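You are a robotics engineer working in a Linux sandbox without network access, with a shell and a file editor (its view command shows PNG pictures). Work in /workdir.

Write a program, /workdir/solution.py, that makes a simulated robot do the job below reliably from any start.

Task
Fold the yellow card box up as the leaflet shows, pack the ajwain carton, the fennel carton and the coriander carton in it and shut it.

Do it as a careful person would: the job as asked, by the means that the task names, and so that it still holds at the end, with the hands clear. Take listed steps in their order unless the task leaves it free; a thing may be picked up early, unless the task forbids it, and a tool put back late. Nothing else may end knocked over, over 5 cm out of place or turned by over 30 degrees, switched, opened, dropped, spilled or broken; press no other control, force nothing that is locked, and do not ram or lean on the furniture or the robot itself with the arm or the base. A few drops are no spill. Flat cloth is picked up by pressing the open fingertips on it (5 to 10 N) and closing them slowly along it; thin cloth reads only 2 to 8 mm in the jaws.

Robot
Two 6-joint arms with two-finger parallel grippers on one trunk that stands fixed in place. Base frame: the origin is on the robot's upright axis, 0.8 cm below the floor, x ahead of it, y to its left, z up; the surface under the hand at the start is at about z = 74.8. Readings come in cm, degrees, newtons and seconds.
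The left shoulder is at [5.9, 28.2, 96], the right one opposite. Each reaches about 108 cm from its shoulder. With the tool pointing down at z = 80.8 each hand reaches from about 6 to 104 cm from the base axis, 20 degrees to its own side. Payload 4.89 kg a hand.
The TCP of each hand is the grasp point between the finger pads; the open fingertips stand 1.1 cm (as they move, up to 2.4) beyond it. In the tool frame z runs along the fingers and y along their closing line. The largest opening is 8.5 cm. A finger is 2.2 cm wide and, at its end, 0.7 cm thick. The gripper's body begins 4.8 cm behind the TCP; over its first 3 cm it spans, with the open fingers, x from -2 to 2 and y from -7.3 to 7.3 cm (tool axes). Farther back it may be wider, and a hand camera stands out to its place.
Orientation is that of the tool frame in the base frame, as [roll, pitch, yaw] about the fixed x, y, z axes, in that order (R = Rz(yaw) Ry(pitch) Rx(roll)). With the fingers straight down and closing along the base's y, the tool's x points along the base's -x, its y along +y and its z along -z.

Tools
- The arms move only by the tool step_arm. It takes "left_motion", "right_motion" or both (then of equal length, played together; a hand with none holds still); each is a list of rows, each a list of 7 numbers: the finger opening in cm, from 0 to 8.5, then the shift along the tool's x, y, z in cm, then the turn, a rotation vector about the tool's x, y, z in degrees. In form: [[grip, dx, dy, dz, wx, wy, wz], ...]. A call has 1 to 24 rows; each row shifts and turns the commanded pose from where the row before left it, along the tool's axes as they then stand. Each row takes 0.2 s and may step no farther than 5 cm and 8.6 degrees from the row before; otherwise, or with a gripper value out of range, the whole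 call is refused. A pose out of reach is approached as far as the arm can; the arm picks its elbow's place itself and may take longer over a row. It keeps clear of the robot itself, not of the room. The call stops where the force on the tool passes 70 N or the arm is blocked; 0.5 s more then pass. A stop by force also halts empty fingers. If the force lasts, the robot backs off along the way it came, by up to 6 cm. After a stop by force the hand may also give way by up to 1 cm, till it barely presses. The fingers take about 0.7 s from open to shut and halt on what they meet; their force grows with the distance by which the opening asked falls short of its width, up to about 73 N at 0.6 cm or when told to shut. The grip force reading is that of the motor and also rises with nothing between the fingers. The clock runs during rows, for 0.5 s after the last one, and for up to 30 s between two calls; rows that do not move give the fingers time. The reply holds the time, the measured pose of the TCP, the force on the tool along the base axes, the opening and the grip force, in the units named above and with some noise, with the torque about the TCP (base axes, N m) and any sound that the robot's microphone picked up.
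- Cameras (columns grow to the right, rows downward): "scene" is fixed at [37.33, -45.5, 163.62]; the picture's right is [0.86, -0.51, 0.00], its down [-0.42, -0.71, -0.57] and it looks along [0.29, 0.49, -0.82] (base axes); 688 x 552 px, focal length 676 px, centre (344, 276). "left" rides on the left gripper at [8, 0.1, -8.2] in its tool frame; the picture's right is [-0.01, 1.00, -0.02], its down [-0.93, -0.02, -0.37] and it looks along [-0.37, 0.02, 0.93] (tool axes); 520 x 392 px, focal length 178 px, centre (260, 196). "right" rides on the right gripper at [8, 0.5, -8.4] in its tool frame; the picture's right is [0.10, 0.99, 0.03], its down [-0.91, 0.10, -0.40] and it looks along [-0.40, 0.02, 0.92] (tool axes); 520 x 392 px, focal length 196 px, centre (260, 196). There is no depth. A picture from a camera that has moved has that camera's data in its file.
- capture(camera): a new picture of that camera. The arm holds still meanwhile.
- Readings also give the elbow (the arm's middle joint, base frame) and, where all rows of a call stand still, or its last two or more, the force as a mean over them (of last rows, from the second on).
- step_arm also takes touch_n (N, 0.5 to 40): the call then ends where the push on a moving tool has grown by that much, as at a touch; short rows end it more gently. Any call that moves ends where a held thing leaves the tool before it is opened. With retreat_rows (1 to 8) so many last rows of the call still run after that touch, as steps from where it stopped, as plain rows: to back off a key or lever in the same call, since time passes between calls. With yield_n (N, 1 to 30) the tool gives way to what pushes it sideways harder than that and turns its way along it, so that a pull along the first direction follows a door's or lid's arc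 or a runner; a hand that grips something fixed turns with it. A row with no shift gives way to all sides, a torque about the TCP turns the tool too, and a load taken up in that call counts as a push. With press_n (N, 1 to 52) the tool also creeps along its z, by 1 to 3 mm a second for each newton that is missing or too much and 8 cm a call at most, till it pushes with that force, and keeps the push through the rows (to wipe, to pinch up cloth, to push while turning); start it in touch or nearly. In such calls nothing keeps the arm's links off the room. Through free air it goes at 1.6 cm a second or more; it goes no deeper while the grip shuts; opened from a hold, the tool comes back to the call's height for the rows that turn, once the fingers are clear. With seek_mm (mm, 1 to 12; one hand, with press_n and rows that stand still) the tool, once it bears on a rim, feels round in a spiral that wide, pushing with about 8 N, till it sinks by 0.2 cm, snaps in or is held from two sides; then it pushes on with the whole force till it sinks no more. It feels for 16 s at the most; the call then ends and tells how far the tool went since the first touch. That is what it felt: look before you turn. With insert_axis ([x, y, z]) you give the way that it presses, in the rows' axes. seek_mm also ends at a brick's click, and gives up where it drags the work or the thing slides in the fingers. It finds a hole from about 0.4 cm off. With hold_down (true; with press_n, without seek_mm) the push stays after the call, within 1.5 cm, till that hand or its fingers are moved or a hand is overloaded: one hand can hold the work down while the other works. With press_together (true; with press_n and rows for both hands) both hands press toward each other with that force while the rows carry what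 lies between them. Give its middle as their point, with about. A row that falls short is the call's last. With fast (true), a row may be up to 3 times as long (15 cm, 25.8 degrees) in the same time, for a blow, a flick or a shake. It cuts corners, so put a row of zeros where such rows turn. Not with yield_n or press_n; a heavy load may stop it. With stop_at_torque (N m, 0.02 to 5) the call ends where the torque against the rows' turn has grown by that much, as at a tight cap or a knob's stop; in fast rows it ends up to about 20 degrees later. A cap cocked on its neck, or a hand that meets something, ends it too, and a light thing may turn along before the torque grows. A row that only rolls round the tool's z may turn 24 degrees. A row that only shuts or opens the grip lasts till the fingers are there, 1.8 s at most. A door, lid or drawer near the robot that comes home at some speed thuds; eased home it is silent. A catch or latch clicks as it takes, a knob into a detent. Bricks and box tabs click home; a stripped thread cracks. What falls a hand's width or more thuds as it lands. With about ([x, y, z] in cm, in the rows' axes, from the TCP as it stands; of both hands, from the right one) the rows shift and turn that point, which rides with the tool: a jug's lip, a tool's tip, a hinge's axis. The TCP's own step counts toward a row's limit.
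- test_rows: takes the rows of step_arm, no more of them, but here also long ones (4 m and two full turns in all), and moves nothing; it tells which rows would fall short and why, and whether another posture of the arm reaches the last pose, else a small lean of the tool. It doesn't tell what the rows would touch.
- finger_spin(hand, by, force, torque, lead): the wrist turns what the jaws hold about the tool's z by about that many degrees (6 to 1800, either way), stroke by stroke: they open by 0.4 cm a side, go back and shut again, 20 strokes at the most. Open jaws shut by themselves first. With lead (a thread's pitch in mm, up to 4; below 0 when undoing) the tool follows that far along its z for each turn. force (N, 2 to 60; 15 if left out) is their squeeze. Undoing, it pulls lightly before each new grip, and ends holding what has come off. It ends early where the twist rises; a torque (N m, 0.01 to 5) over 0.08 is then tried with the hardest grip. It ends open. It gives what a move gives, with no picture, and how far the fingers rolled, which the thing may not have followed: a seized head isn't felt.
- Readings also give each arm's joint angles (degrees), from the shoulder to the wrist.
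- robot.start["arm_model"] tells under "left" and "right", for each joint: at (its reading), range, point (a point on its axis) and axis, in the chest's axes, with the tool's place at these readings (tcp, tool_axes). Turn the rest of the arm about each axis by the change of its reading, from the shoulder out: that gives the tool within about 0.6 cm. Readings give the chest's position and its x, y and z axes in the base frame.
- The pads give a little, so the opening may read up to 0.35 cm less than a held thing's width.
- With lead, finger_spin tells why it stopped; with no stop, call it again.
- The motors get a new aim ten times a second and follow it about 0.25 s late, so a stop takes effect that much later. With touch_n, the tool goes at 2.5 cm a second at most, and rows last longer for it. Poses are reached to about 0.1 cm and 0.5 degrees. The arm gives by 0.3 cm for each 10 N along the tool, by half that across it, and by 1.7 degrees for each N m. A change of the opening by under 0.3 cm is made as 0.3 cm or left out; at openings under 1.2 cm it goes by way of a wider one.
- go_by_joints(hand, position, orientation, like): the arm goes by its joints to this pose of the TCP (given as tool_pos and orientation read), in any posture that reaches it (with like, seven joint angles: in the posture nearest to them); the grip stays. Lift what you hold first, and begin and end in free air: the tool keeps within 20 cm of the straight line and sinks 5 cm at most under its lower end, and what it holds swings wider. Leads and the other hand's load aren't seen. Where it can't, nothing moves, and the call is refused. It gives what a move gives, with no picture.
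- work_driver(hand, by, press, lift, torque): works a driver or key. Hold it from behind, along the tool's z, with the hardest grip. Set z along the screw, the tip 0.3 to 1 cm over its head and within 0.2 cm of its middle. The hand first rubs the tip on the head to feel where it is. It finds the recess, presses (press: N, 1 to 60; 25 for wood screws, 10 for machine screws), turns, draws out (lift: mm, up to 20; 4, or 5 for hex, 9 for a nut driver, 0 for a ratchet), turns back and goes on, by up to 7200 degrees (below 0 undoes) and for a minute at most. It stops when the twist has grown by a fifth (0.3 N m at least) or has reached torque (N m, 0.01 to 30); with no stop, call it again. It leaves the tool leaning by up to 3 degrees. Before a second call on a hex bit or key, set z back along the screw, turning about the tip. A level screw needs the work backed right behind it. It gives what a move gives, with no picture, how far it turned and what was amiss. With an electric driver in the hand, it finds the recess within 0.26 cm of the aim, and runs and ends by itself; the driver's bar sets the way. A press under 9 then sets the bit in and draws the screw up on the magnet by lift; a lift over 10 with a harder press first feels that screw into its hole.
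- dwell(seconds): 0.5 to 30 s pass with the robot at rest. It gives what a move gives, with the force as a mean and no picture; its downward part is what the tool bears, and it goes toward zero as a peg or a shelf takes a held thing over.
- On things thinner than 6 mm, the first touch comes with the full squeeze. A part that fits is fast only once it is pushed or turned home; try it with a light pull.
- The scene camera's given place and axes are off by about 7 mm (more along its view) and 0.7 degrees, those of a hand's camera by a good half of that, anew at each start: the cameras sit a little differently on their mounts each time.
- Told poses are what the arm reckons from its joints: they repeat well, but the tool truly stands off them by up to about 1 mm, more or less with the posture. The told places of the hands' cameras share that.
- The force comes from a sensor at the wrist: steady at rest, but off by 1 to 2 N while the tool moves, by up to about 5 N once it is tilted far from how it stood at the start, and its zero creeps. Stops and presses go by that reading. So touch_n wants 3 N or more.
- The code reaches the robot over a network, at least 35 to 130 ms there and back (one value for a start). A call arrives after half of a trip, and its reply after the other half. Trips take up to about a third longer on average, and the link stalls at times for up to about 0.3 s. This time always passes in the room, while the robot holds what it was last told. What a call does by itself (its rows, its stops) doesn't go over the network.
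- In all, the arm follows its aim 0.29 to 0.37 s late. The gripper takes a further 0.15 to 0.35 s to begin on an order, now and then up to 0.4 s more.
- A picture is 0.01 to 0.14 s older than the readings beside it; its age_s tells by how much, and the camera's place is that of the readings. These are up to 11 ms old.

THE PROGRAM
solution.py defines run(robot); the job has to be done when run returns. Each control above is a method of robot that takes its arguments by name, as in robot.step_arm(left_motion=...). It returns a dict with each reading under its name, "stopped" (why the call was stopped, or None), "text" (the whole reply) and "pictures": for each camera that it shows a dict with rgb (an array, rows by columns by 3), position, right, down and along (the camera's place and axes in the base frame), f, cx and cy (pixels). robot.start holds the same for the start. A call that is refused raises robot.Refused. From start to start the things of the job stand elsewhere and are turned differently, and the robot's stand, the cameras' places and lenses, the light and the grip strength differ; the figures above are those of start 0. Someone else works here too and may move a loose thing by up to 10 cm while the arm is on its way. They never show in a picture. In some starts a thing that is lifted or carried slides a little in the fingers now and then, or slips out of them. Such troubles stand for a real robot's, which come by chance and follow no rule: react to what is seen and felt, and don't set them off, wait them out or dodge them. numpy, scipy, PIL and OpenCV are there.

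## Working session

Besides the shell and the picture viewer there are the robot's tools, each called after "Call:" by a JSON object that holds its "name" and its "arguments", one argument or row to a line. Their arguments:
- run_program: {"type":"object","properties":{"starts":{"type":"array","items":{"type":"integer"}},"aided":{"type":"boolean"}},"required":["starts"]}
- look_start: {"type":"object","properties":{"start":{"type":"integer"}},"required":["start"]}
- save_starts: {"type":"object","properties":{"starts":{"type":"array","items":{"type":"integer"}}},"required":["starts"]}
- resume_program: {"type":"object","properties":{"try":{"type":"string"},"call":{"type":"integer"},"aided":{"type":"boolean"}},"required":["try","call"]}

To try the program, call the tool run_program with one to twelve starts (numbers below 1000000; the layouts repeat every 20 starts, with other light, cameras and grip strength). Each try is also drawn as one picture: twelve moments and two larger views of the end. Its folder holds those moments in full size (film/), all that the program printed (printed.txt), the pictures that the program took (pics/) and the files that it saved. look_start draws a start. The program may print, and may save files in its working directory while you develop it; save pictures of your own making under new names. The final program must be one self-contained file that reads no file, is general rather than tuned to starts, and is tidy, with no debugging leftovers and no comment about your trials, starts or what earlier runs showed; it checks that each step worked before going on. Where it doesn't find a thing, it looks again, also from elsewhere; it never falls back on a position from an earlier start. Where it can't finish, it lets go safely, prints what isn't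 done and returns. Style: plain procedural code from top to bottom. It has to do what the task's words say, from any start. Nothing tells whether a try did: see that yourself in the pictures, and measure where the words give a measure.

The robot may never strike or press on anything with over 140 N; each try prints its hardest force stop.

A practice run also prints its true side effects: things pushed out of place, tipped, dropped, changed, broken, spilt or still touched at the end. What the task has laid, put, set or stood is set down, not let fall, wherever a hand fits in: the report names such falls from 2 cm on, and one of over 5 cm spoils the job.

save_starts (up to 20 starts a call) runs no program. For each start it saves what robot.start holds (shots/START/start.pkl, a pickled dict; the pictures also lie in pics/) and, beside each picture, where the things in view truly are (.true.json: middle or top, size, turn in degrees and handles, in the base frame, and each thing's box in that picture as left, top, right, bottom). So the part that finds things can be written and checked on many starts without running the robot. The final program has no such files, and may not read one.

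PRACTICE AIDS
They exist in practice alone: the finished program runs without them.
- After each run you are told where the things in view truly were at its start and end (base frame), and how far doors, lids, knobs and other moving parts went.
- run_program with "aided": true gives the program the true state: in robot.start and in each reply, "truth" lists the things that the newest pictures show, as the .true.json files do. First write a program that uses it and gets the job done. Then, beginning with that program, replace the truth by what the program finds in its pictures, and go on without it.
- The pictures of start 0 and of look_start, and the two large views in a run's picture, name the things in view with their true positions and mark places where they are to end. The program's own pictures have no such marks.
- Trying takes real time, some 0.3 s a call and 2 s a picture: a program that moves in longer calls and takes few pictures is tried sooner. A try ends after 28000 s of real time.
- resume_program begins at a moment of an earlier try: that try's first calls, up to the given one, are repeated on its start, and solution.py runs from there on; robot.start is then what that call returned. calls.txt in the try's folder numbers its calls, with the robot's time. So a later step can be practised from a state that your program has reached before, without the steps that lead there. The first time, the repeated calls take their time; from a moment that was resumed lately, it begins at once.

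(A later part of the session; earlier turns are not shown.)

View /workdir/v/a.png

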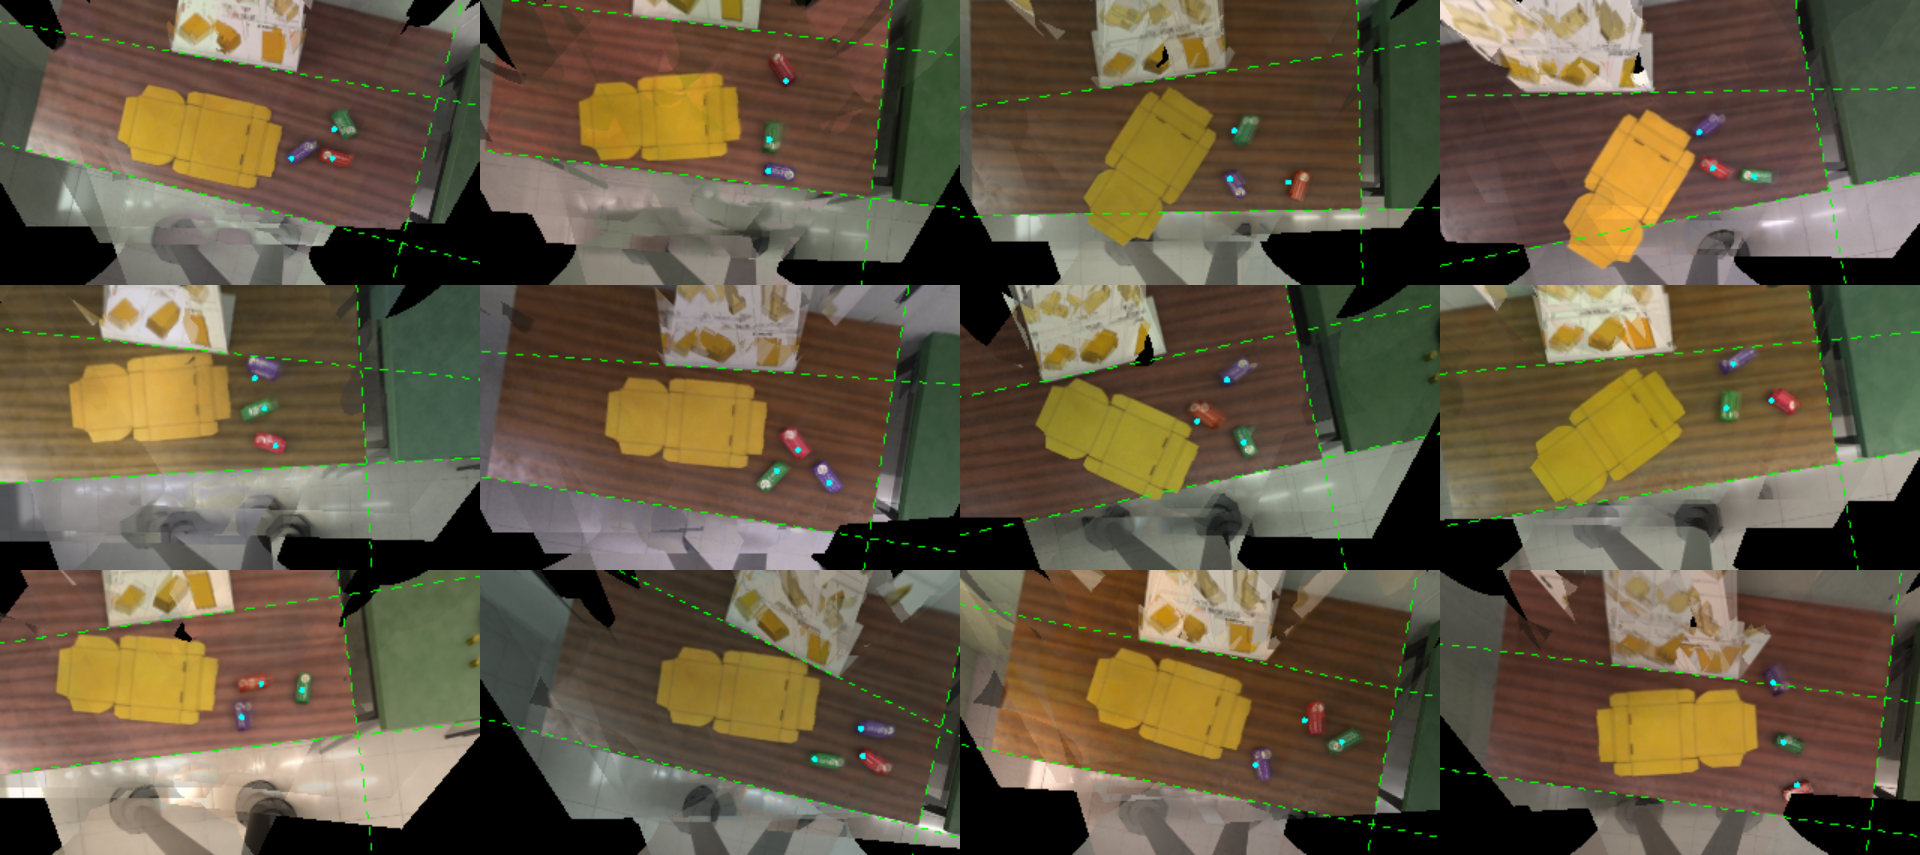

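```bash
cd /workdir && ls && ls dev && cat dev/m.py
```

```text
__pycache__
crop.py
dev
lg
mk
pics
rect.py
runs
sh.py
shots
solution.py
start0
t.py
top.py
v
base0.py
cal.pkl
data.py
dbg.py
e1.py
e10.py
e11.py
e12.py
e13.py
e14.py
e15.py
e16.py
e17.py
e18.py
e19.py
e2.py
e20.py
e21.py
e22.py
e23.py
e24.py
e25.py
e26.py
e27.py
e3.py
e4.py
e5.py
e6.py
e7.py
e8.py
e9.py
f.py
g.py
kin.py
m.py
q.py
r1.py
t1.py
t2.py
t3.py
v.py
vt.py
import re

import numpy as np
import cv2
from scipy.spatial.transform import Rotation

HANDS = ("left", "right")
DOWN = np.diag([-1.0, 1.0, -1.0])
UP = np.array([0.0, 0.0, 1.0])
S = {}


def vec(*v):
    return np.array(v, float)


def sind(a):
    return np.sin(np.radians(a))


def cosd(a):
    return np.cos(np.radians(a))


def rot(degrees):
    return Rotation.from_rotvec(np.radians(degrees)).as_matrix()


def turn_between(a, b):
    return np.degrees(Rotation.from_matrix(a.T @ b).as_rotvec())


def aim(spin, lean_x=0.0, lean_y=0.0):
    """Tool axes: fingers down, spun about the upright, the wrist leaning toward +x and +y."""
    return rot(vec(-lean_y, lean_x, 0)) @ rot(UP * spin) @ DOWN


def aim_of(axes):
    swing = np.cross(UP, -axes[:, 2])
    size = np.linalg.norm(swing)
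    swing = swing / max(size, 1e-9) * np.degrees(np.arctan2(size, -axes[2, 2]))
    twist = rot(swing).T @ axes @ DOWN
    return vec(np.degrees(np.arctan2(twist[1, 0], twist[0, 0])), swing[1], -swing[0])


def tip_length(grip):
    return np.interp(grip, [0, 1, 2, 3, 4, 5, 6, 7, 8.5], [2.37, 2.4, 2.38, 2.32, 2.22, 2.06, 1.86, 1.6, 1.07])


def measured(hand):
    r = S["reply"]
    return vec(*r[hand + "_tool_pos"]), Rotation.from_euler("xyz", r[hand + "_orientation"], degrees=True).as_matrix()


def force(hand):
    r = S["reply"]
    return vec(*r.get(hand + "_mean force", r[hand + "_ft_force"]))


def begin(robot):
    S.update(robot=robot, reply=robot.start)
    S["pose"] = {h: (*measured(h), float(np.clip(robot.start[h + "_opening"], 0, 8.5))) for h in HANDS}


def steps(start, waypoints, stride):
    out = []
    for end in waypoints:
        a, b = aim_of(start[1]), aim_of(end[1])
        n = int(max(1, np.ceil(np.linalg.norm(end[0] - start[0]) / stride - 1e-6), np.ceil(np.linalg.norm(b - a) / 8.4 - 1e-6)))
        while True:
            axes = [aim(*(a + (b - a) * k / n)) for k in range(n + 1)]
            if max(np.linalg.norm(turn_between(p, q)) for p, q in zip(axes, axes[1:])) < 8.55:
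                break
            n += 1
        out += [(start[0] + (end[0] - start[0]) * k / n, axes[k], end[2]) for k in range(1, n + 1)]
        start = end
    return out


def opening(hand):
    return float(np.clip(S["reply"][hand + "_opening"], 0, 8.5))


def hand_spheres(pose):
    """Balls (centre and radius) that cover a hand: first its two fingers, then knuckles, body, camera and wrist."""
    p, axes, grip = pose
    tip = tip_length(grip)
    finger = [(grip / 2 + 0.4, tip - 0.8, 1.35), (grip / 2 + 0.6, tip - 2.7, 1.5), (grip / 2 + 1.8, tip - 4.8, 1.9),
              (grip / 4 + 3.8, tip / 2 - 6, 1.6), (5.8, -7.5, 1.5), (grip / 4 + 1, -5, 2)]
    balls = vec(*[(0, side * y, z, r) for y, z, r in finger for side in (1, -1)], (0, 0, -9.5, 4.2), (0, 0, -14, 4.2),
                (0, 0, -19, 4.2), (0, 0, -24, 6), (8.3, 0, -9.3, 2.8), (-5, 0, -9, 1.8))
    return np.c_[p + balls[:, :3] @ axes.T, balls[:, 3]]


def clearance(pose):
    """How far the gripper's knuckles, camera and wrist stay above the table."""
    balls = hand_spheres(pose)[8:]
    return (balls[:, 2] - balls[:, 3]).min() - S["origin"][2]


def move(paths, stride=4.8, **options):
    """Takes the hands through their waypoints (TCP, axes, opening); returns why it stopped, if it did."""
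    for _ in range(60):
        tracks = {h: steps(S["pose"][h], w, stride) for h, w in paths.items() if w}
        if not tracks:
            return None
        for track in tracks.values():
            if min(map(clearance, track)) < 0.5:
                raise RuntimeError("a hand would come too near the table")
        n = min(24, max(map(len, tracks.values())))
        rows = {}
        for h, track in tracks.items():
            track += [track[-1]] * (n - len(track))
            rows[h + "_motion"] = [[float(v) for v in (b[2], *(a[1].T @ (b[0] - a[0])), *turn_between(a[1], b[1]))]
                                   for a, b in zip([S["pose"][h]] + track, track[:n])]
        S["reply"] = S["robot"].step_arm(**rows, **options)
        sounds()  # DEV
        short = re.search(r"out of reach.*?row (\d+).*", S["reply"]["text"])
        stop = S["reply"]["stopped"]
        if short:
            n = int(short.group(1))
            log("SHORT", short.group(0))  # DEV
        for h, track in tracks.items():
            S["pose"][h] = track[n - 1]
        if stop:
            row = re.search(r"row (\d+)", stop)
            n = int(row.group(1)) - 1 if row else n - 1
            for h, track in tracks.items():
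                S["pose"][h] = (*measured(h), track[n][2])
            if "changed by as much" not in stop:
                log("STOP", stop[:70])  # DEV
            if "held thing left" not in stop:
                return stop
        if short:
            return short.group(0)
        paths = {h: track[n:] for h, track in tracks.items()}
    return "kept stopping"


def resync(hand):
    S["pose"][hand] = (*measured(hand), S["pose"][hand][2])


def world(p):
    return S["origin"] + S["axes"] @ vec(*p)


def local(p):
    return S["axes"].T @ (p - S["origin"])


def tip_pose(p, way, grip, finger=0):
    """The pose that puts the fingertips' middle (or the inner edge of finger +1 or -1) at p of the box frame."""
    axes = S["axes"] @ aim(*way)
    return world(p) - axes @ vec(0, finger * grip / 2, tip_length(grip)), axes, grip


def tip_now(hand, finger=0):
    p, axes = measured(hand)
    grip = max(0.0, S["reply"][hand + "_opening"])
    return local(p + axes @ vec(0, finger * grip / 2, tip_length(grip)))


def shifted(hand, by, grip=None):
    p, axes, g = S["pose"][hand]
    return p + S["axes"] @ vec(*by), axes, g if grip is None else grip


def hold_down(hand, newtons=22):
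    p, axes, grip = S["pose"][hand]
    S["reply"] = S["robot"].step_arm(**{hand + "_motion": [[float(grip), 0, 0, 0, 0, 0, 0]] * 2}, press_n=newtons,
                                     hold_down=True, insert_axis=[float(v) for v in axes.T @ -UP])
    resync(hand)


def lift(hand, by=9.0):
    move({hand: [shifted(hand, UP * by)]})
    resync(hand)
```

```bash
cd /workdir && cat dev/v.py
```

```text
# The blank, lying flat in its own frame: x across, y from the front wall to the lid.
# Each panel has its parent and its outline; the first two corners are the ends of its crease.
CARD = 0.3
PANELS = {
    "base": (None, [(9.15, -8.65), (9.15, 8.65), (-9.15, 8.65), (-9.15, -8.65)]),
    "front wall": ("base", [(9.15, -8.65), (-9.15, -8.65), (-9.15, -13.45), (9.15, -13.45)]),
    "wall top": ("front wall", [(9.15, -13.45), (-9.15, -13.45), (-9.15, -14.15), (9.15, -14.15)]),
    "inner wall": ("wall top", [(8.85, -14.15), (-8.85, -14.15), (-8.62, -18.75), (-6.9, -18.75), (-6.7, -19.05), (-3.5, -19.05),
                                (-3.3, -18.75), (3.3, -18.75), (3.5, -19.05), (6.7, -19.05), (6.9, -18.75), (8.62, -18.75)]),
    "back wall": ("base", [(-9.15, 8.65), (9.15, 8.65), (9.15, 13.45), (-9.15, 13.45)]),
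    "lid": ("back wall", [(-8.7, 13.45), (8.7, 13.45), (8.7, 29.78), (-8.7, 29.78)]),
    "flap": ("lid", [(-8.17, 29.78), (8.17, 29.78), (7.03, 33.71), (-7.03, 33.71)]),
    "far side": ("base", [(9.15, 8.32), (9.15, -8.32), (13.95, -8.32), (13.95, 8.32)]),
    "far front ear": ("far side", [(13.77, -8.32), (9.5, -8.32), (9.5, -14.3), (12.8, -14.3), (13.77, -12.3)]),
    "far back ear": ("far side", [(9.5, 8.32), (13.77, 8.32), (13.77, 11.9), (12.8, 13.87), (9.5, 13.87)]),
    "far wing": ("lid", [(8.7, 29.12), (8.7, 13.89), (9.55, 14.2), (10.2, 14.75), (11.25, 15.92), (12.64, 18.45), (12.64, 27.47)]),
}
for name, (parent, outline) in list(PANELS.items()):
    if name.startswith("far"):
        PANELS[name.replace("far", "near")] = (parent.replace("far", "near"), [(-x, y) for x, y in outline[1::-1] + outline[:1:-1]])
CREASES = list(PANELS)[1:]
# Each thing stands out from the table by one colour channel against another.
CHANNELS = {"box": (1, 2), "ajwain": (2, 1), "fennel": (1, 0), "coriander": (0, 1)}
CARTONS = list(CHANNELS)[1:]
MOUNT = {(hand, k): spread for hand in HANDS for k, spread in enumerate((0.4, 0.4, 0.6, 0.5, 0.5, 0.5))}
CELL = 0.5
GRID = np.stack(np.meshgrid(np.arange(20, 115, CELL), np.arange(-75, 85, CELL), indexing="ij"), -1)


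def view(name, picture):
    """A hand camera's picture, made ready for measuring."""
    rgb = cv2.GaussianBlur(np.asarray(picture["rgb"], np.float32), (0, 0), 0.7)
    return dict(name=name, rgb=rgb, position=vec(*picture["position"]), f=picture["f"], centre=vec(picture["cx"], picture["cy"]),
                axes=np.column_stack([picture["right"], picture["down"], picture["along"]]),
                hands=np.vstack([hand_spheres((*measured(h), opening(h))) for h in HANDS]))


def hidden(shot, points):
    """Which of the points lie behind a hand in the picture."""
    rays, centres = points - shot["position"], shot["hands"][:, :3] - shot["position"]
    far = np.linalg.norm(rays, axis=-1, keepdims=True)
    ahead = rays / far @ centres.T
    tangent = (centres ** 2).sum(1) - shot["hands"][:, 3] ** 2
    return ((tangent > 0) & (ahead > 0) & (ahead < far) & (ahead ** 2 > tangent)).any(-1)


def shade(shot, thing):
    """How much each pixel has the thing's colour."""
    if thing not in shot:
        more, less = (shot["rgb"][..., k] for k in CHANNELS[thing])
        shot[thing] = (more - less) / 100 if thing == "box" else 2 * (more - less) / (more + less + 60)
    return shot[thing]


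def camera(shot, state):
    off = vec(*(state.get((shot["name"], k), S["mount"].get((shot["name"], k), 0)) for k in range(6)))
    return shot["position"] + shot["axes"] @ off[:3], shot["axes"] @ rot(off[3:])


def project(shot, points, state={}):
    eye, axes = camera(shot, state)
    p = (points - eye) @ axes
    return shot["centre"] + shot["f"] * p[..., :2] / np.maximum(p[..., 2:], 0.5)


def sample(image, pixels):
    """The picture's values at a table of pixels; NaN outside it."""
    pixels = pixels.astype(np.float32)
    values = cv2.remap(image, pixels[..., 0], pixels[..., 1], cv2.INTER_LINEAR)
    values[((pixels < 1) | (pixels > vec(*image.shape[1::-1]) - 2)).any(-1)] = np.nan
    return values


def panels(state):
    """The middle plane of each panel in the box frame: its corners and the normal of its inner face."""
    placed, out = {None: (np.eye(3), UP * CARD / 2)}, {}
    for name, (parent, outline) in PANELS.items():
        corners = np.c_[outline, np.zeros(len(outline))]
        turn, shift = placed[parent]
        if parent and state[name]:
            fold = rot(np.sign(corners[1] - corners[0]) * state[name])
            turn, shift = turn @ fold, shift + turn @ (corners[0] - fold @ corners[0])
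        placed[name] = turn, shift
        out[name] = corners @ turn.T + shift, turn[:, 2]
    return out


def faces(state, eye):
    """The thing's faces that are turned to the eye, in the base frame."""
    origin, axes = vec(state["x"], state["y"], state["z"]), rot(UP * state["yaw"])
    eye = (eye - origin) @ axes
    if state["thing"] == "box":
        out = [corners + normal * np.sign((eye - corners[0]) @ normal) * CARD / 2 for corners, normal in panels(state).values()]
    else:
        half = vec(state["length"], state["width"], state["height"]) / 2
        square = vec([1, -1, -1], [1, 1, -1], [1, 1, 1], [1, -1, 1])
        out = [np.roll(square, k, 1) * half * np.sign(eye) + UP * half[2] for k in range(3)]
    return [origin + face @ axes.T for face in out]


def face_at(shot, state, outlines, pixels):
    """Which of the faces shows at each pixel; -1 for none."""
    eye, axes = camera(shot, state)
    rays = np.c_[(pixels - shot["centre"]) / shot["f"], np.ones(len(pixels))] @ axes.T
    nearest, depth = np.full(len(pixels), -1), np.full(len(pixels), np.inf)
    for k, face in enumerate(outlines):
        u = face[1] - face[0]
        normal = np.cross(u, face[2] - face[1])
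        plane = np.c_[u, np.cross(normal, u)]
        far = (face[0] - eye) @ normal / (rays @ normal + 1e-12)
        a = (face - eye) @ plane - (rays * far[:, None] @ plane)[:, None]
        b = np.roll(a, 1, 1)
        crossings = ((a[..., 1] > 0) != (b[..., 1] > 0)) & ((a[..., 0] * b[..., 1] > a[..., 1] * b[..., 0]) == (b[..., 1] > a[..., 1]))
        hit = (crossings.sum(1) % 2 == 1) & (far > 0) & (far < depth)
        nearest[hit], depth[hit] = k, far[hit]
    return nearest


def edge_points(shot, state):
    """Points on the edges that should show in a picture, as weights on the faces' corners, with their outward normals there."""
    outlines = faces(state, shot["position"])
    corners = np.vstack(outlines)
    rows, first = [], 0
    for k, face in enumerate(outlines):
        for i, length in enumerate(np.linalg.norm(np.roll(face, -1, 0) - face, axis=1)):
            n = int(length / 0.6)
            rows += [(k, first + i, first + (i + 1) % len(face), k > 0 and i > 0, (t + 0.5) / n) for t in range(n)]
        first += len(face)
    rows = np.array(rows)
    face, start, end, cut = rows[:, :4].T.astype(int)
    weights = np.eye(first)[start] * (1 - rows[:, 4:]) + np.eye(first)[end] * rows[:, 4:]
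    pixels = project(shot, weights @ corners, state)
    along = project(shot, weights @ corners + 0.01 * (corners[end] - corners[start]), state) - pixels
    normals = along[:, ::-1] * (1, -1) / (np.linalg.norm(along, axis=1, keepdims=True) + 1e-9)
    one, other = face_at(shot, state, outlines, np.vstack([pixels - 2.5 * normals, pixels + 2.5 * normals])).reshape(2, -1)
    normals[one != face] *= -1
    beyond = np.where(one == face, other, one)
    shows = beyond < 0
    if state["thing"] == "box":
        parents = np.array([list(PANELS).index(parent or "base") for parent, _ in PANELS.values()])
        raised = (weights @ corners)[:, 2] > state["z"] + 1.5
        shows |= (cut > 0) & raised & (parents[beyond] != face)
    shows &= ~hidden(shot, weights @ corners)
    keep = shows & ((one == face) != (other == face)) & (abs(pixels / shot["centre"] - 1) < 0.97).all(1)
    return weights[keep], pixels[keep], normals[keep], face[keep], beyond[keep] >= 0


def edge_steps(shot, thing, pixels, normals, within, reach):
    """The fall of the thing's colour across each edge point, at each whole pixel up to reach from it."""
    line = pixels[:, None] + np.arange(-reach - 1, reach + 2)[:, None] * normals[:, None]
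    across = normals[:, None, ::-1] * (1.5, -1.5)
    falls = [sample(shade(shot, thing), line + k * across) for k in (-1, 0, 1)]
    falls = np.nan_to_num([f[:, :-2] - f[:, 2:] for f in falls])
    return np.where(within[:, None], abs(falls.mean(0)), falls.mean(0)) - falls.std(0)


def find_edges(shot, state, reach):
    weights, pixels, normals, face, within = edge_points(shot, state)
    if not len(face):
        return weights, pixels, normals, np.zeros(0), np.zeros(0), face
    falls = edge_steps(shot, state["thing"], pixels, normals, within, reach + 1)
    offsets = np.arange(-reach, reach + 1)
    best = (falls[:, 1:-1] * (1 - 0.5 * (offsets / reach) ** 2)).argmax(1)
    before, peak, after = (falls[np.arange(len(best)), best + k] for k in range(3))
    off = offsets[best] + np.clip((after - before) / 2 / np.maximum(2 * peak - before - after, 1e-6), -0.5, 0.5)
    trust = np.clip(peak / 0.06 - 0.4, 0, 1) * (peak >= np.maximum(before, after))
    return weights, pixels + off[:, None] * normals, normals, trust, off, face


def fit(shots, state, spreads, reaches=(12, 6, 3, 2)):
    """Moves the given values of the state, each within about its spread, till the thing's edges lie on those in the pictures."""
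    keys, spread = list(spreads), vec(*spreads.values())
    prior = vec(*(state[k] if k in state else S["mount"][k] for k in keys))
    change = np.zeros(len(keys))

    def changed(by):
        return {**state, **dict(zip(keys, prior + by * spread))}

    def misses(by):
        moved = changed(by)
        return np.concatenate([((project(shot, weights @ np.vstack(faces(moved, shot["position"])), moved) - targets) * normals).sum(1)
                               for shot, (weights, targets, normals, *_) in zip(shots, found)])

    for reach in reaches:
        found = [find_edges(shot, changed(change), reach) for shot in shots]
        trust = np.concatenate([f[3] for f in found])
        miss = misses(change)
        slopes = np.column_stack([(misses(change + 1e-4 * unit) - miss) / 1e-4 for unit in np.eye(len(keys))])
        step = np.zeros(len(keys))
        for scale in np.geomspace(reach / 1.5, 0.25 + reach / 8, 8):
            weighted = slopes.T * trust / (1 + ((miss + slopes @ step) / scale) ** 2) ** 2 / (2 + reach)
            step = -np.linalg.solve(weighted @ slopes + np.eye(len(keys)), weighted @ miss + change)
        change += step
    return changed(change)


def agreement(shots, state, parts=None):
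    """The share of the thing's edges, or of those of some panels, that the pictures show where the state has them."""
    hits = []
    for shot in shots:
        *_, trust, off, face = find_edges(shot, state, 3)
        chosen = np.isin(face, [list(PANELS).index(p) for p in parts]) if parts else face >= 0
        hits += list((trust * (abs(off) < 1.3))[chosen])
    return sum(hits) / (len(hits) + 3)


def plan_view(shot, image, height):
    """A picture's values as seen from above, on GRID at that height; NaN where it doesn't show them."""
    points = np.dstack([GRID, np.full(GRID.shape[:2], height)])
    return np.where(hidden(shot, points), np.nan, sample(image, project(shot, points)))


def search(shots, state, count=2):
    """The likeliest places and turns of a thing anywhere on the table."""
    box = state["thing"] == "box"
    height = state["z"] + (CARD if box else state["height"])
    plans = np.array([plan_view(shot, shade(shot, state["thing"]), height) for shot in shots])
    plan = np.clip(np.nan_to_num(plans).max(0), 0, None)
    size = 80 if box else 16
    outlines = faces({**state, "x": 0, "y": 0, "yaw": 0}, vec(1, 1, 1000))
    best = []
    for yaw in range(-180, 180 if box else 0, 6):
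        inside = np.zeros((2 * size + 1, 2 * size + 1), np.float32)
        for face in outlines:
            cv2.fillPoly(inside, [np.round((face @ rot(UP * yaw).T)[:, 1::-1] / CELL + size).astype(np.int32)], 1)
        rim = cv2.dilate(inside, cv2.getStructuringElement(cv2.MORPH_ELLIPSE, (11, 11) if box else (7, 7))) - inside
        score = cv2.filter2D(plan, -1, inside / inside.sum() - rim / rim.sum(), borderType=cv2.BORDER_REPLICATE)
        x, y = GRID.reshape(-1, 2)[score.argmax()]
        best.append((score.max(), {**state, "x": x, "y": y, "yaw": yaw}))
    peaks = [b for k, b in enumerate(best) if b[0] >= max(best[k - 1][0], best[(k + 1) % len(best)][0])]
    return [b[1] for b in sorted(peaks, key=lambda b: -b[0])[:count]]


def find_border(falls, centre, headings, distances, half_length):
    """The straight line at which the wood's colour ends, as its outward direction and its distance from the base's origin."""
    best = -np.inf, None, None
    for heading in headings:
        out, along = vec(cosd(heading), sind(heading)), vec(-sind(heading), cosd(heading))
        spots = centre + distances[:, None, None] * out + np.arange(-half_length, half_length)[:, None] * along
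        score = 0
        for plan in falls:
            warmth = sample(plan, (spots - GRID[0, 0])[..., ::-1] / CELL)
            fall = np.minimum(warmth[:-6] - warmth[6:], 1.5 * (warmth[2:-4] - warmth[4:-2]))
            score += np.clip(np.nan_to_num(fall), -0.1, 0.15).sum(1)
        if score.max() > best[0]:
            best = score.max(), out, centre @ out + distances[score.argmax() + 3]
    return best[1:]


def survey_table(shots):
    """Finds the table's front edge, its right end and the foot of the leaflet."""
    box = S["box"]
    covered = np.zeros(GRID.shape[:2], np.uint8)
    for thing in (box, *S["cartons"].values()):
        for face in faces(thing, vec(0, 0, 1000)):
            cv2.fillPoly(covered, [np.round((face[:, :2] - GRID[0, 0])[:, ::-1] / CELL).astype(np.int32)], 1)
    covered = cv2.dilate(covered, np.ones((5, 5), np.uint8))
    plans = []
    for shot in shots:
        red, blue = shot["rgb"][..., 0], shot["rgb"][..., 2]
        plans.append(np.where(covered, np.nan, plan_view(shot, (red - blue) / (red + blue + 60), box["z"])))
    middle = (vec(box["x"], box["y"], 0) + rot(UP * box["yaw"]) @ vec(0, 7, 0))[:2]
    S["front"] = find_border(plans, vec(60, 5), range(155, 206), np.arange(-10, 36, CELL), 40)
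    heading = np.degrees(np.arctan2(*-S["front"][0][::-1]))
    S["leaflet"] = find_border(plans, middle, heading + np.arange(-20, 21), np.arange(8, 55, CELL), 18)
    S["end"] = find_border(plans, vec(70, 0), heading + np.arange(-92, -87), np.arange(15, 72, CELL), 25)
```

```bash
cd /workdir; cat mk lg; cat dev/dbg.py dev/f.py dev/g.py
```

```text
#!/bin/bash
cd /workdir; cat dev/m.py dev/dbg.py dev/f.py dev/g.py dev/$1.py > solution.py; python3 -m py_compile solution.py
#!/bin/bash
date; d=$(ls -d /workdir/runs/* | tail -1); echo $d; grep -v "STOP.*changed by as much" $d/log.txt | cut -c1-220

np.set_printoptions(suppress=True,linewidth=200,precision=2)
def log(*a):
    with open('log.txt','a') as f: print(*a,file=f)
def truth(r=None):
    r=r or S['reply']; t=r.get('truth',[])
    if isinstance(t,dict): t=t['things']
    return {x['name'].replace('yellow card box','').strip() or 'box':x for x in t}
def ang(r=None):
    T=truth(r); b=T.get('box')
    s=' '.join(f"{''.join(w[0] for w in k.split())}={v['now']:.0f}" for k,v in sorted(T.items()) if 'now' in v and abs(v['now'])>0.9)
    if b and 'origin' in S: s+=f" | {local(vec(*b['centre'])).round(1)} {b['yaw']:.0f}"+(f" TILT{b['tilt']}" if b['tilt'] else '')
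    return s
def setbox(cap=True):
    T=truth(S['robot'].capture(camera='scene') if cap else None); b=T['box']
    M={'left side':(-9.15,0),'right side':(9.15,0),'front wall':(0,-8.65),'back wall':(0,8.65)}
    P=np.array([complex(*M[k]) for k in M if k in T]+[0]); Q=np.array([complex(*T[k]['pivot'][:2]) for k in M if k in T]+[complex(*b['centre'][:2])])
    a=np.angle(((Q-Q.mean())*np.conj(P-P.mean())).sum()); c=Q.mean()-P.mean()*np.exp(1j*a)
    S['origin']=vec(c.real,c.imag,S['origin'][2] if 'origin' in S else (b['foot_top_z'][0]+b['centre'][2]-.15)/2); S['axes']=rot(UP*np.degrees(a))
def rep(tag,h='right',finger=0):
    log(f"{S['reply']['time']:.1f}",tag,h[0],tip_now(h,finger),f"g{S['reply'][h+'_opening']:.1f}",(S['axes'].T@force(h)).round(1),ang())
def shot(*cams):
    import json
    for c in cams:
        r=S['robot'].capture(camera=c); S['n']=S.get('n',0)+1
        import pickle
        pickle.dump({'pic':r['pictures'][c],'truth':truth(r),'reply':{k:v for k,v in S['reply'].items() if k not in('pictures','truth')},'cam':c},open(f"shot{S['n']:02d}_{c}.pkl",'wb'))

def sounds():
    s=[l for l in S['reply']['text'].split('\n') if not l.startswith(('left_','right_','chest','time','stop','left joints','right joints'))]
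    if s: log('TEXT',s)
def go(*a,**k):
    s=move(*a,**k)
    if s and 'changed by as much' not in s: shot('scene','left','right'); raise SystemError(s)
def now(k): return truth()[k]['now']

def edge_lift(hand, hinge, out, length, spin, angles, bite):
    grip, tilt = 7.5, 3.2
    way = (spin, tilt * out[0], tilt * out[1])
    finger = np.sign(aim(*way)[:, 1] @ out)
    pose = lambda r, z: tip_pose(hinge + out * r + UP * z, way, grip, finger)
    move({hand: [pose(length + 0.6, 8), pose(length + 0.6, 2), pose(length + 0.6, 0.5)]})
    move({hand: [pose(length + 0.6, -0.8)]}, 0.2, touch_n=3); rep('table',hand,finger)
    z = tip_now(hand, finger)[2] - 0.15
    move({hand: [pose(length, z-0.05), pose(length - bite, z-0.08)]}, 0.3); rep('edge',hand,finger)
    r = (tip_now(hand, finger) - hinge) @ out - bite
    for part in ([[a] for a in angles] if length>20 else [angles]):
        move({hand: [pose(r * cosd(a), z + r * sind(a)) for a in part]}); rep('lift',hand,finger)

def fold_panel(hand, hinge, out, length, spin, top, aside=(0,0), wait=3):
    hinge, out = vec(*hinge, 0.15), vec(*out, 0)
    edge_lift(hand, hinge, out, length, spin, (0, 4, 10, 18, 27, 36, 45, 54, 62), .75)
    way_out = [shifted(hand, out*.8+UP), shifted(hand, out*2.3+UP)]
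    hinge += vec(*aside, 0) + 0.15 * out
    grip, tilt = 4.0, 12
    way = (spin, tilt * out[0], tilt * out[1])
    finger = np.sign(aim(*way)[:, 1] @ out)
    pose = lambda r, z: tip_pose(hinge + out * r + UP * z, way, grip, finger)
    way_out += [pose(length+1.2, 3.6), pose(length+1.2, 2.8), pose(length+.9, 1.8), pose(length+.7, 0.6), pose(length+.2, 0.6)]
    arc = []
    for a in [*np.arange(28, top - 5, 10), top]:
        by_edge = vec(length * cosd(a) - 0.3, length * sind(a) - 1.2)
        by_face = (length - 1.1) * vec(cosd(a), sind(a)) + 0.15 * vec(sind(a), -cosd(a))
        arc.append(pose(*(by_edge if a < 85 else by_face)))
    move({hand: way_out + arc[:3]}); rep('45',hand,finger)
    move({hand: arc[3:]}); rep('top',hand,finger)
    S['reply']=S['robot'].dwell(seconds=wait)
    back = [pose((length - 0.9) * cosd(a), (length - 0.9) * sind(a) + 0.15) for a in (top - 20, top - 40, top - 60)]
    move({hand: back + [pose(1.8, length), pose(1.8, 8)]}); rep('free',hand,finger)

def fold_ear(hand, sx, sy, spin, top, lean=8):
    hinge = vec(sx*9.15, sy*8.32, 0.15)
    def pose(a, h, grip):
        way = (spin + sx*sy*a, sx*lean, 0)
        p = hinge + rot(vec(0, sx*lean, 0)) @ vec(-sx*4.0*sind(a), sy*4.0*cosd(a), h)
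        return tip_pose(p, way, grip)
    move({hand:[pose(0,8,4.5),pose(0,5,4.5),pose(0,2.2,4.5),pose(0,2.2,0.6)]}); rep('grip',hand)
    for a0,a1 in ((8,48),(56,96),(104,top)):
        move({hand:[pose(a,2.2,0.6) for a in np.linspace(a0,a1,6)]}); rep(a1,hand)
    move({hand:[pose(a,2.2,0.6) for a in np.linspace(top-8,80,8)]+[pose(80,2.2,3),pose(80,8,3)]}); rep('free',hand)

def take_hold(hand,p,way,grip=5,n=22):
    move({hand:[tip_pose((*p,9),way,grip),tip_pose((*p,2.5),way,grip),tip_pose((*p,1.2),way,grip)]})
    hold_down(hand,n); rep('hold',hand)
dr=lambda a:vec(0,cosd(a),sind(a))
def pitched(p,pitch): return vec(0,-8.8,0)+rot(vec(pitch,0,0))@(vec(*p)-vec(0,-8.8,0))
def lidpt(bw,l,u,gap=0): return vec(0,8.65,.15)+4.8*dr(bw)+u*dr(bw+l)+gap*dr(bw+l-90)
def wall(p,g,h=1.8): return tip_pose(pitched((0,-8.3,h),p),(0,0,-p),g)
def lid_grip(bw,p,g,u=16.3): return world(pitched(lidpt(bw,0,u),p)),S['axes']@aim(0,0,90-bw-p),g
def ears(y,z,p,lean=0): return tip_pose(pitched((0,y,z),p),(90,0,-p-lean),8.5)
def by_axes(p,back,camera,g):
    z=-back/np.linalg.norm(back); x=camera-z*(camera@z); x/=np.linalg.norm(x)
    axes=S['axes']@np.column_stack([x,np.cross(z,x),z])
    return world(p)-axes[:,2]*1.2,axes,g
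def wing(sx,bw,l,w,g,out=0):
    u=dr(bw+l); v=vec(sx,0,0)*cosd(w)+dr(bw+l+90)*sind(w); b=28
    back=u*cosd(b)+v*sind(b)
    return by_axes(lidpt(bw,l,12.8)+vec(sx*8.7,0,0)+2.5*v+out*back,back,-sx*v,g)
def flap(bw,l,f,g,out=0,b=58):
    v=dr(bw+l+f); back=vec(-cosd(b),0,0)+v*sind(b)
    return by_axes(lidpt(bw,l,16.33)+2.7*v+out*back,back,vec(-1,0,0),g)
def push(bw,l,gap=0,u=8):
    a=bw+l; lean=np.interp(a,[30,60,90,130,180],[66,65,50,30,20])
    P,ax,g=tip_pose(lidpt(bw,l,u,gap+.15),(-90,0,lean),5)
    return P+ax[:,0]*(1.1 if a+lean<180 else -1.1),ax,g
def tilt_frame(p):
    S['flat']=(S['origin'],S['axes']); S['origin']=world(pitched((0,0,0),p)); S['axes']=S['axes']@rot(vec(p,0,0))
def flat_frame(): S['origin'],S['axes']=S['flat']
def yaw_frame(a):
    c=world((0,-8.3,0)); S['axes']=S['axes']@rot(UP*a); S['origin']=c-S['axes']@vec(0,-8.3,0)
def corners(first, second, down, corner=1):
    first, second = vec(*first), vec(*second)
    grip = float(np.linalg.norm(second - first))
    y = (second - first) / grip
    x = np.cross(y, down); x /= np.linalg.norm(x)
    axes = S["axes"] @ np.column_stack([x, y, np.cross(x, y)])
    return world((first + second) / 2) - axes @ vec(1.1*corner, 0, tip_length(grip)), axes, min(grip,8.5)
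def shut(bw,l,x=10.7,v=0.1,gap=0,u=8):
    a=bw+l; lean=np.interp(a,[30,60,90,130,180],[66,65,50,30,20])
    if a+lean>=180: u-=2.2
    return corners(lidpt(bw,l,u,gap+.15)+[3.5,0,0],lidpt(bw,l,u,gap-v)+[x,0,0],vec(0,-sind(lean),-cosd(lean)),-1 if a+lean<180 else 1)
def funnel(z,lean=36):
    P,ax,g=tip_pose((-8.3,2.8,z+.5),(0,-lean,0),0)
    return P+1.1*ax[:,0],ax,g
def tuck(y,z,lean=50,x=-3):
    return tip_pose((x,y-.7*cosd(lean),z-.7*sind(lean)),(0,0,-lean),0)
```

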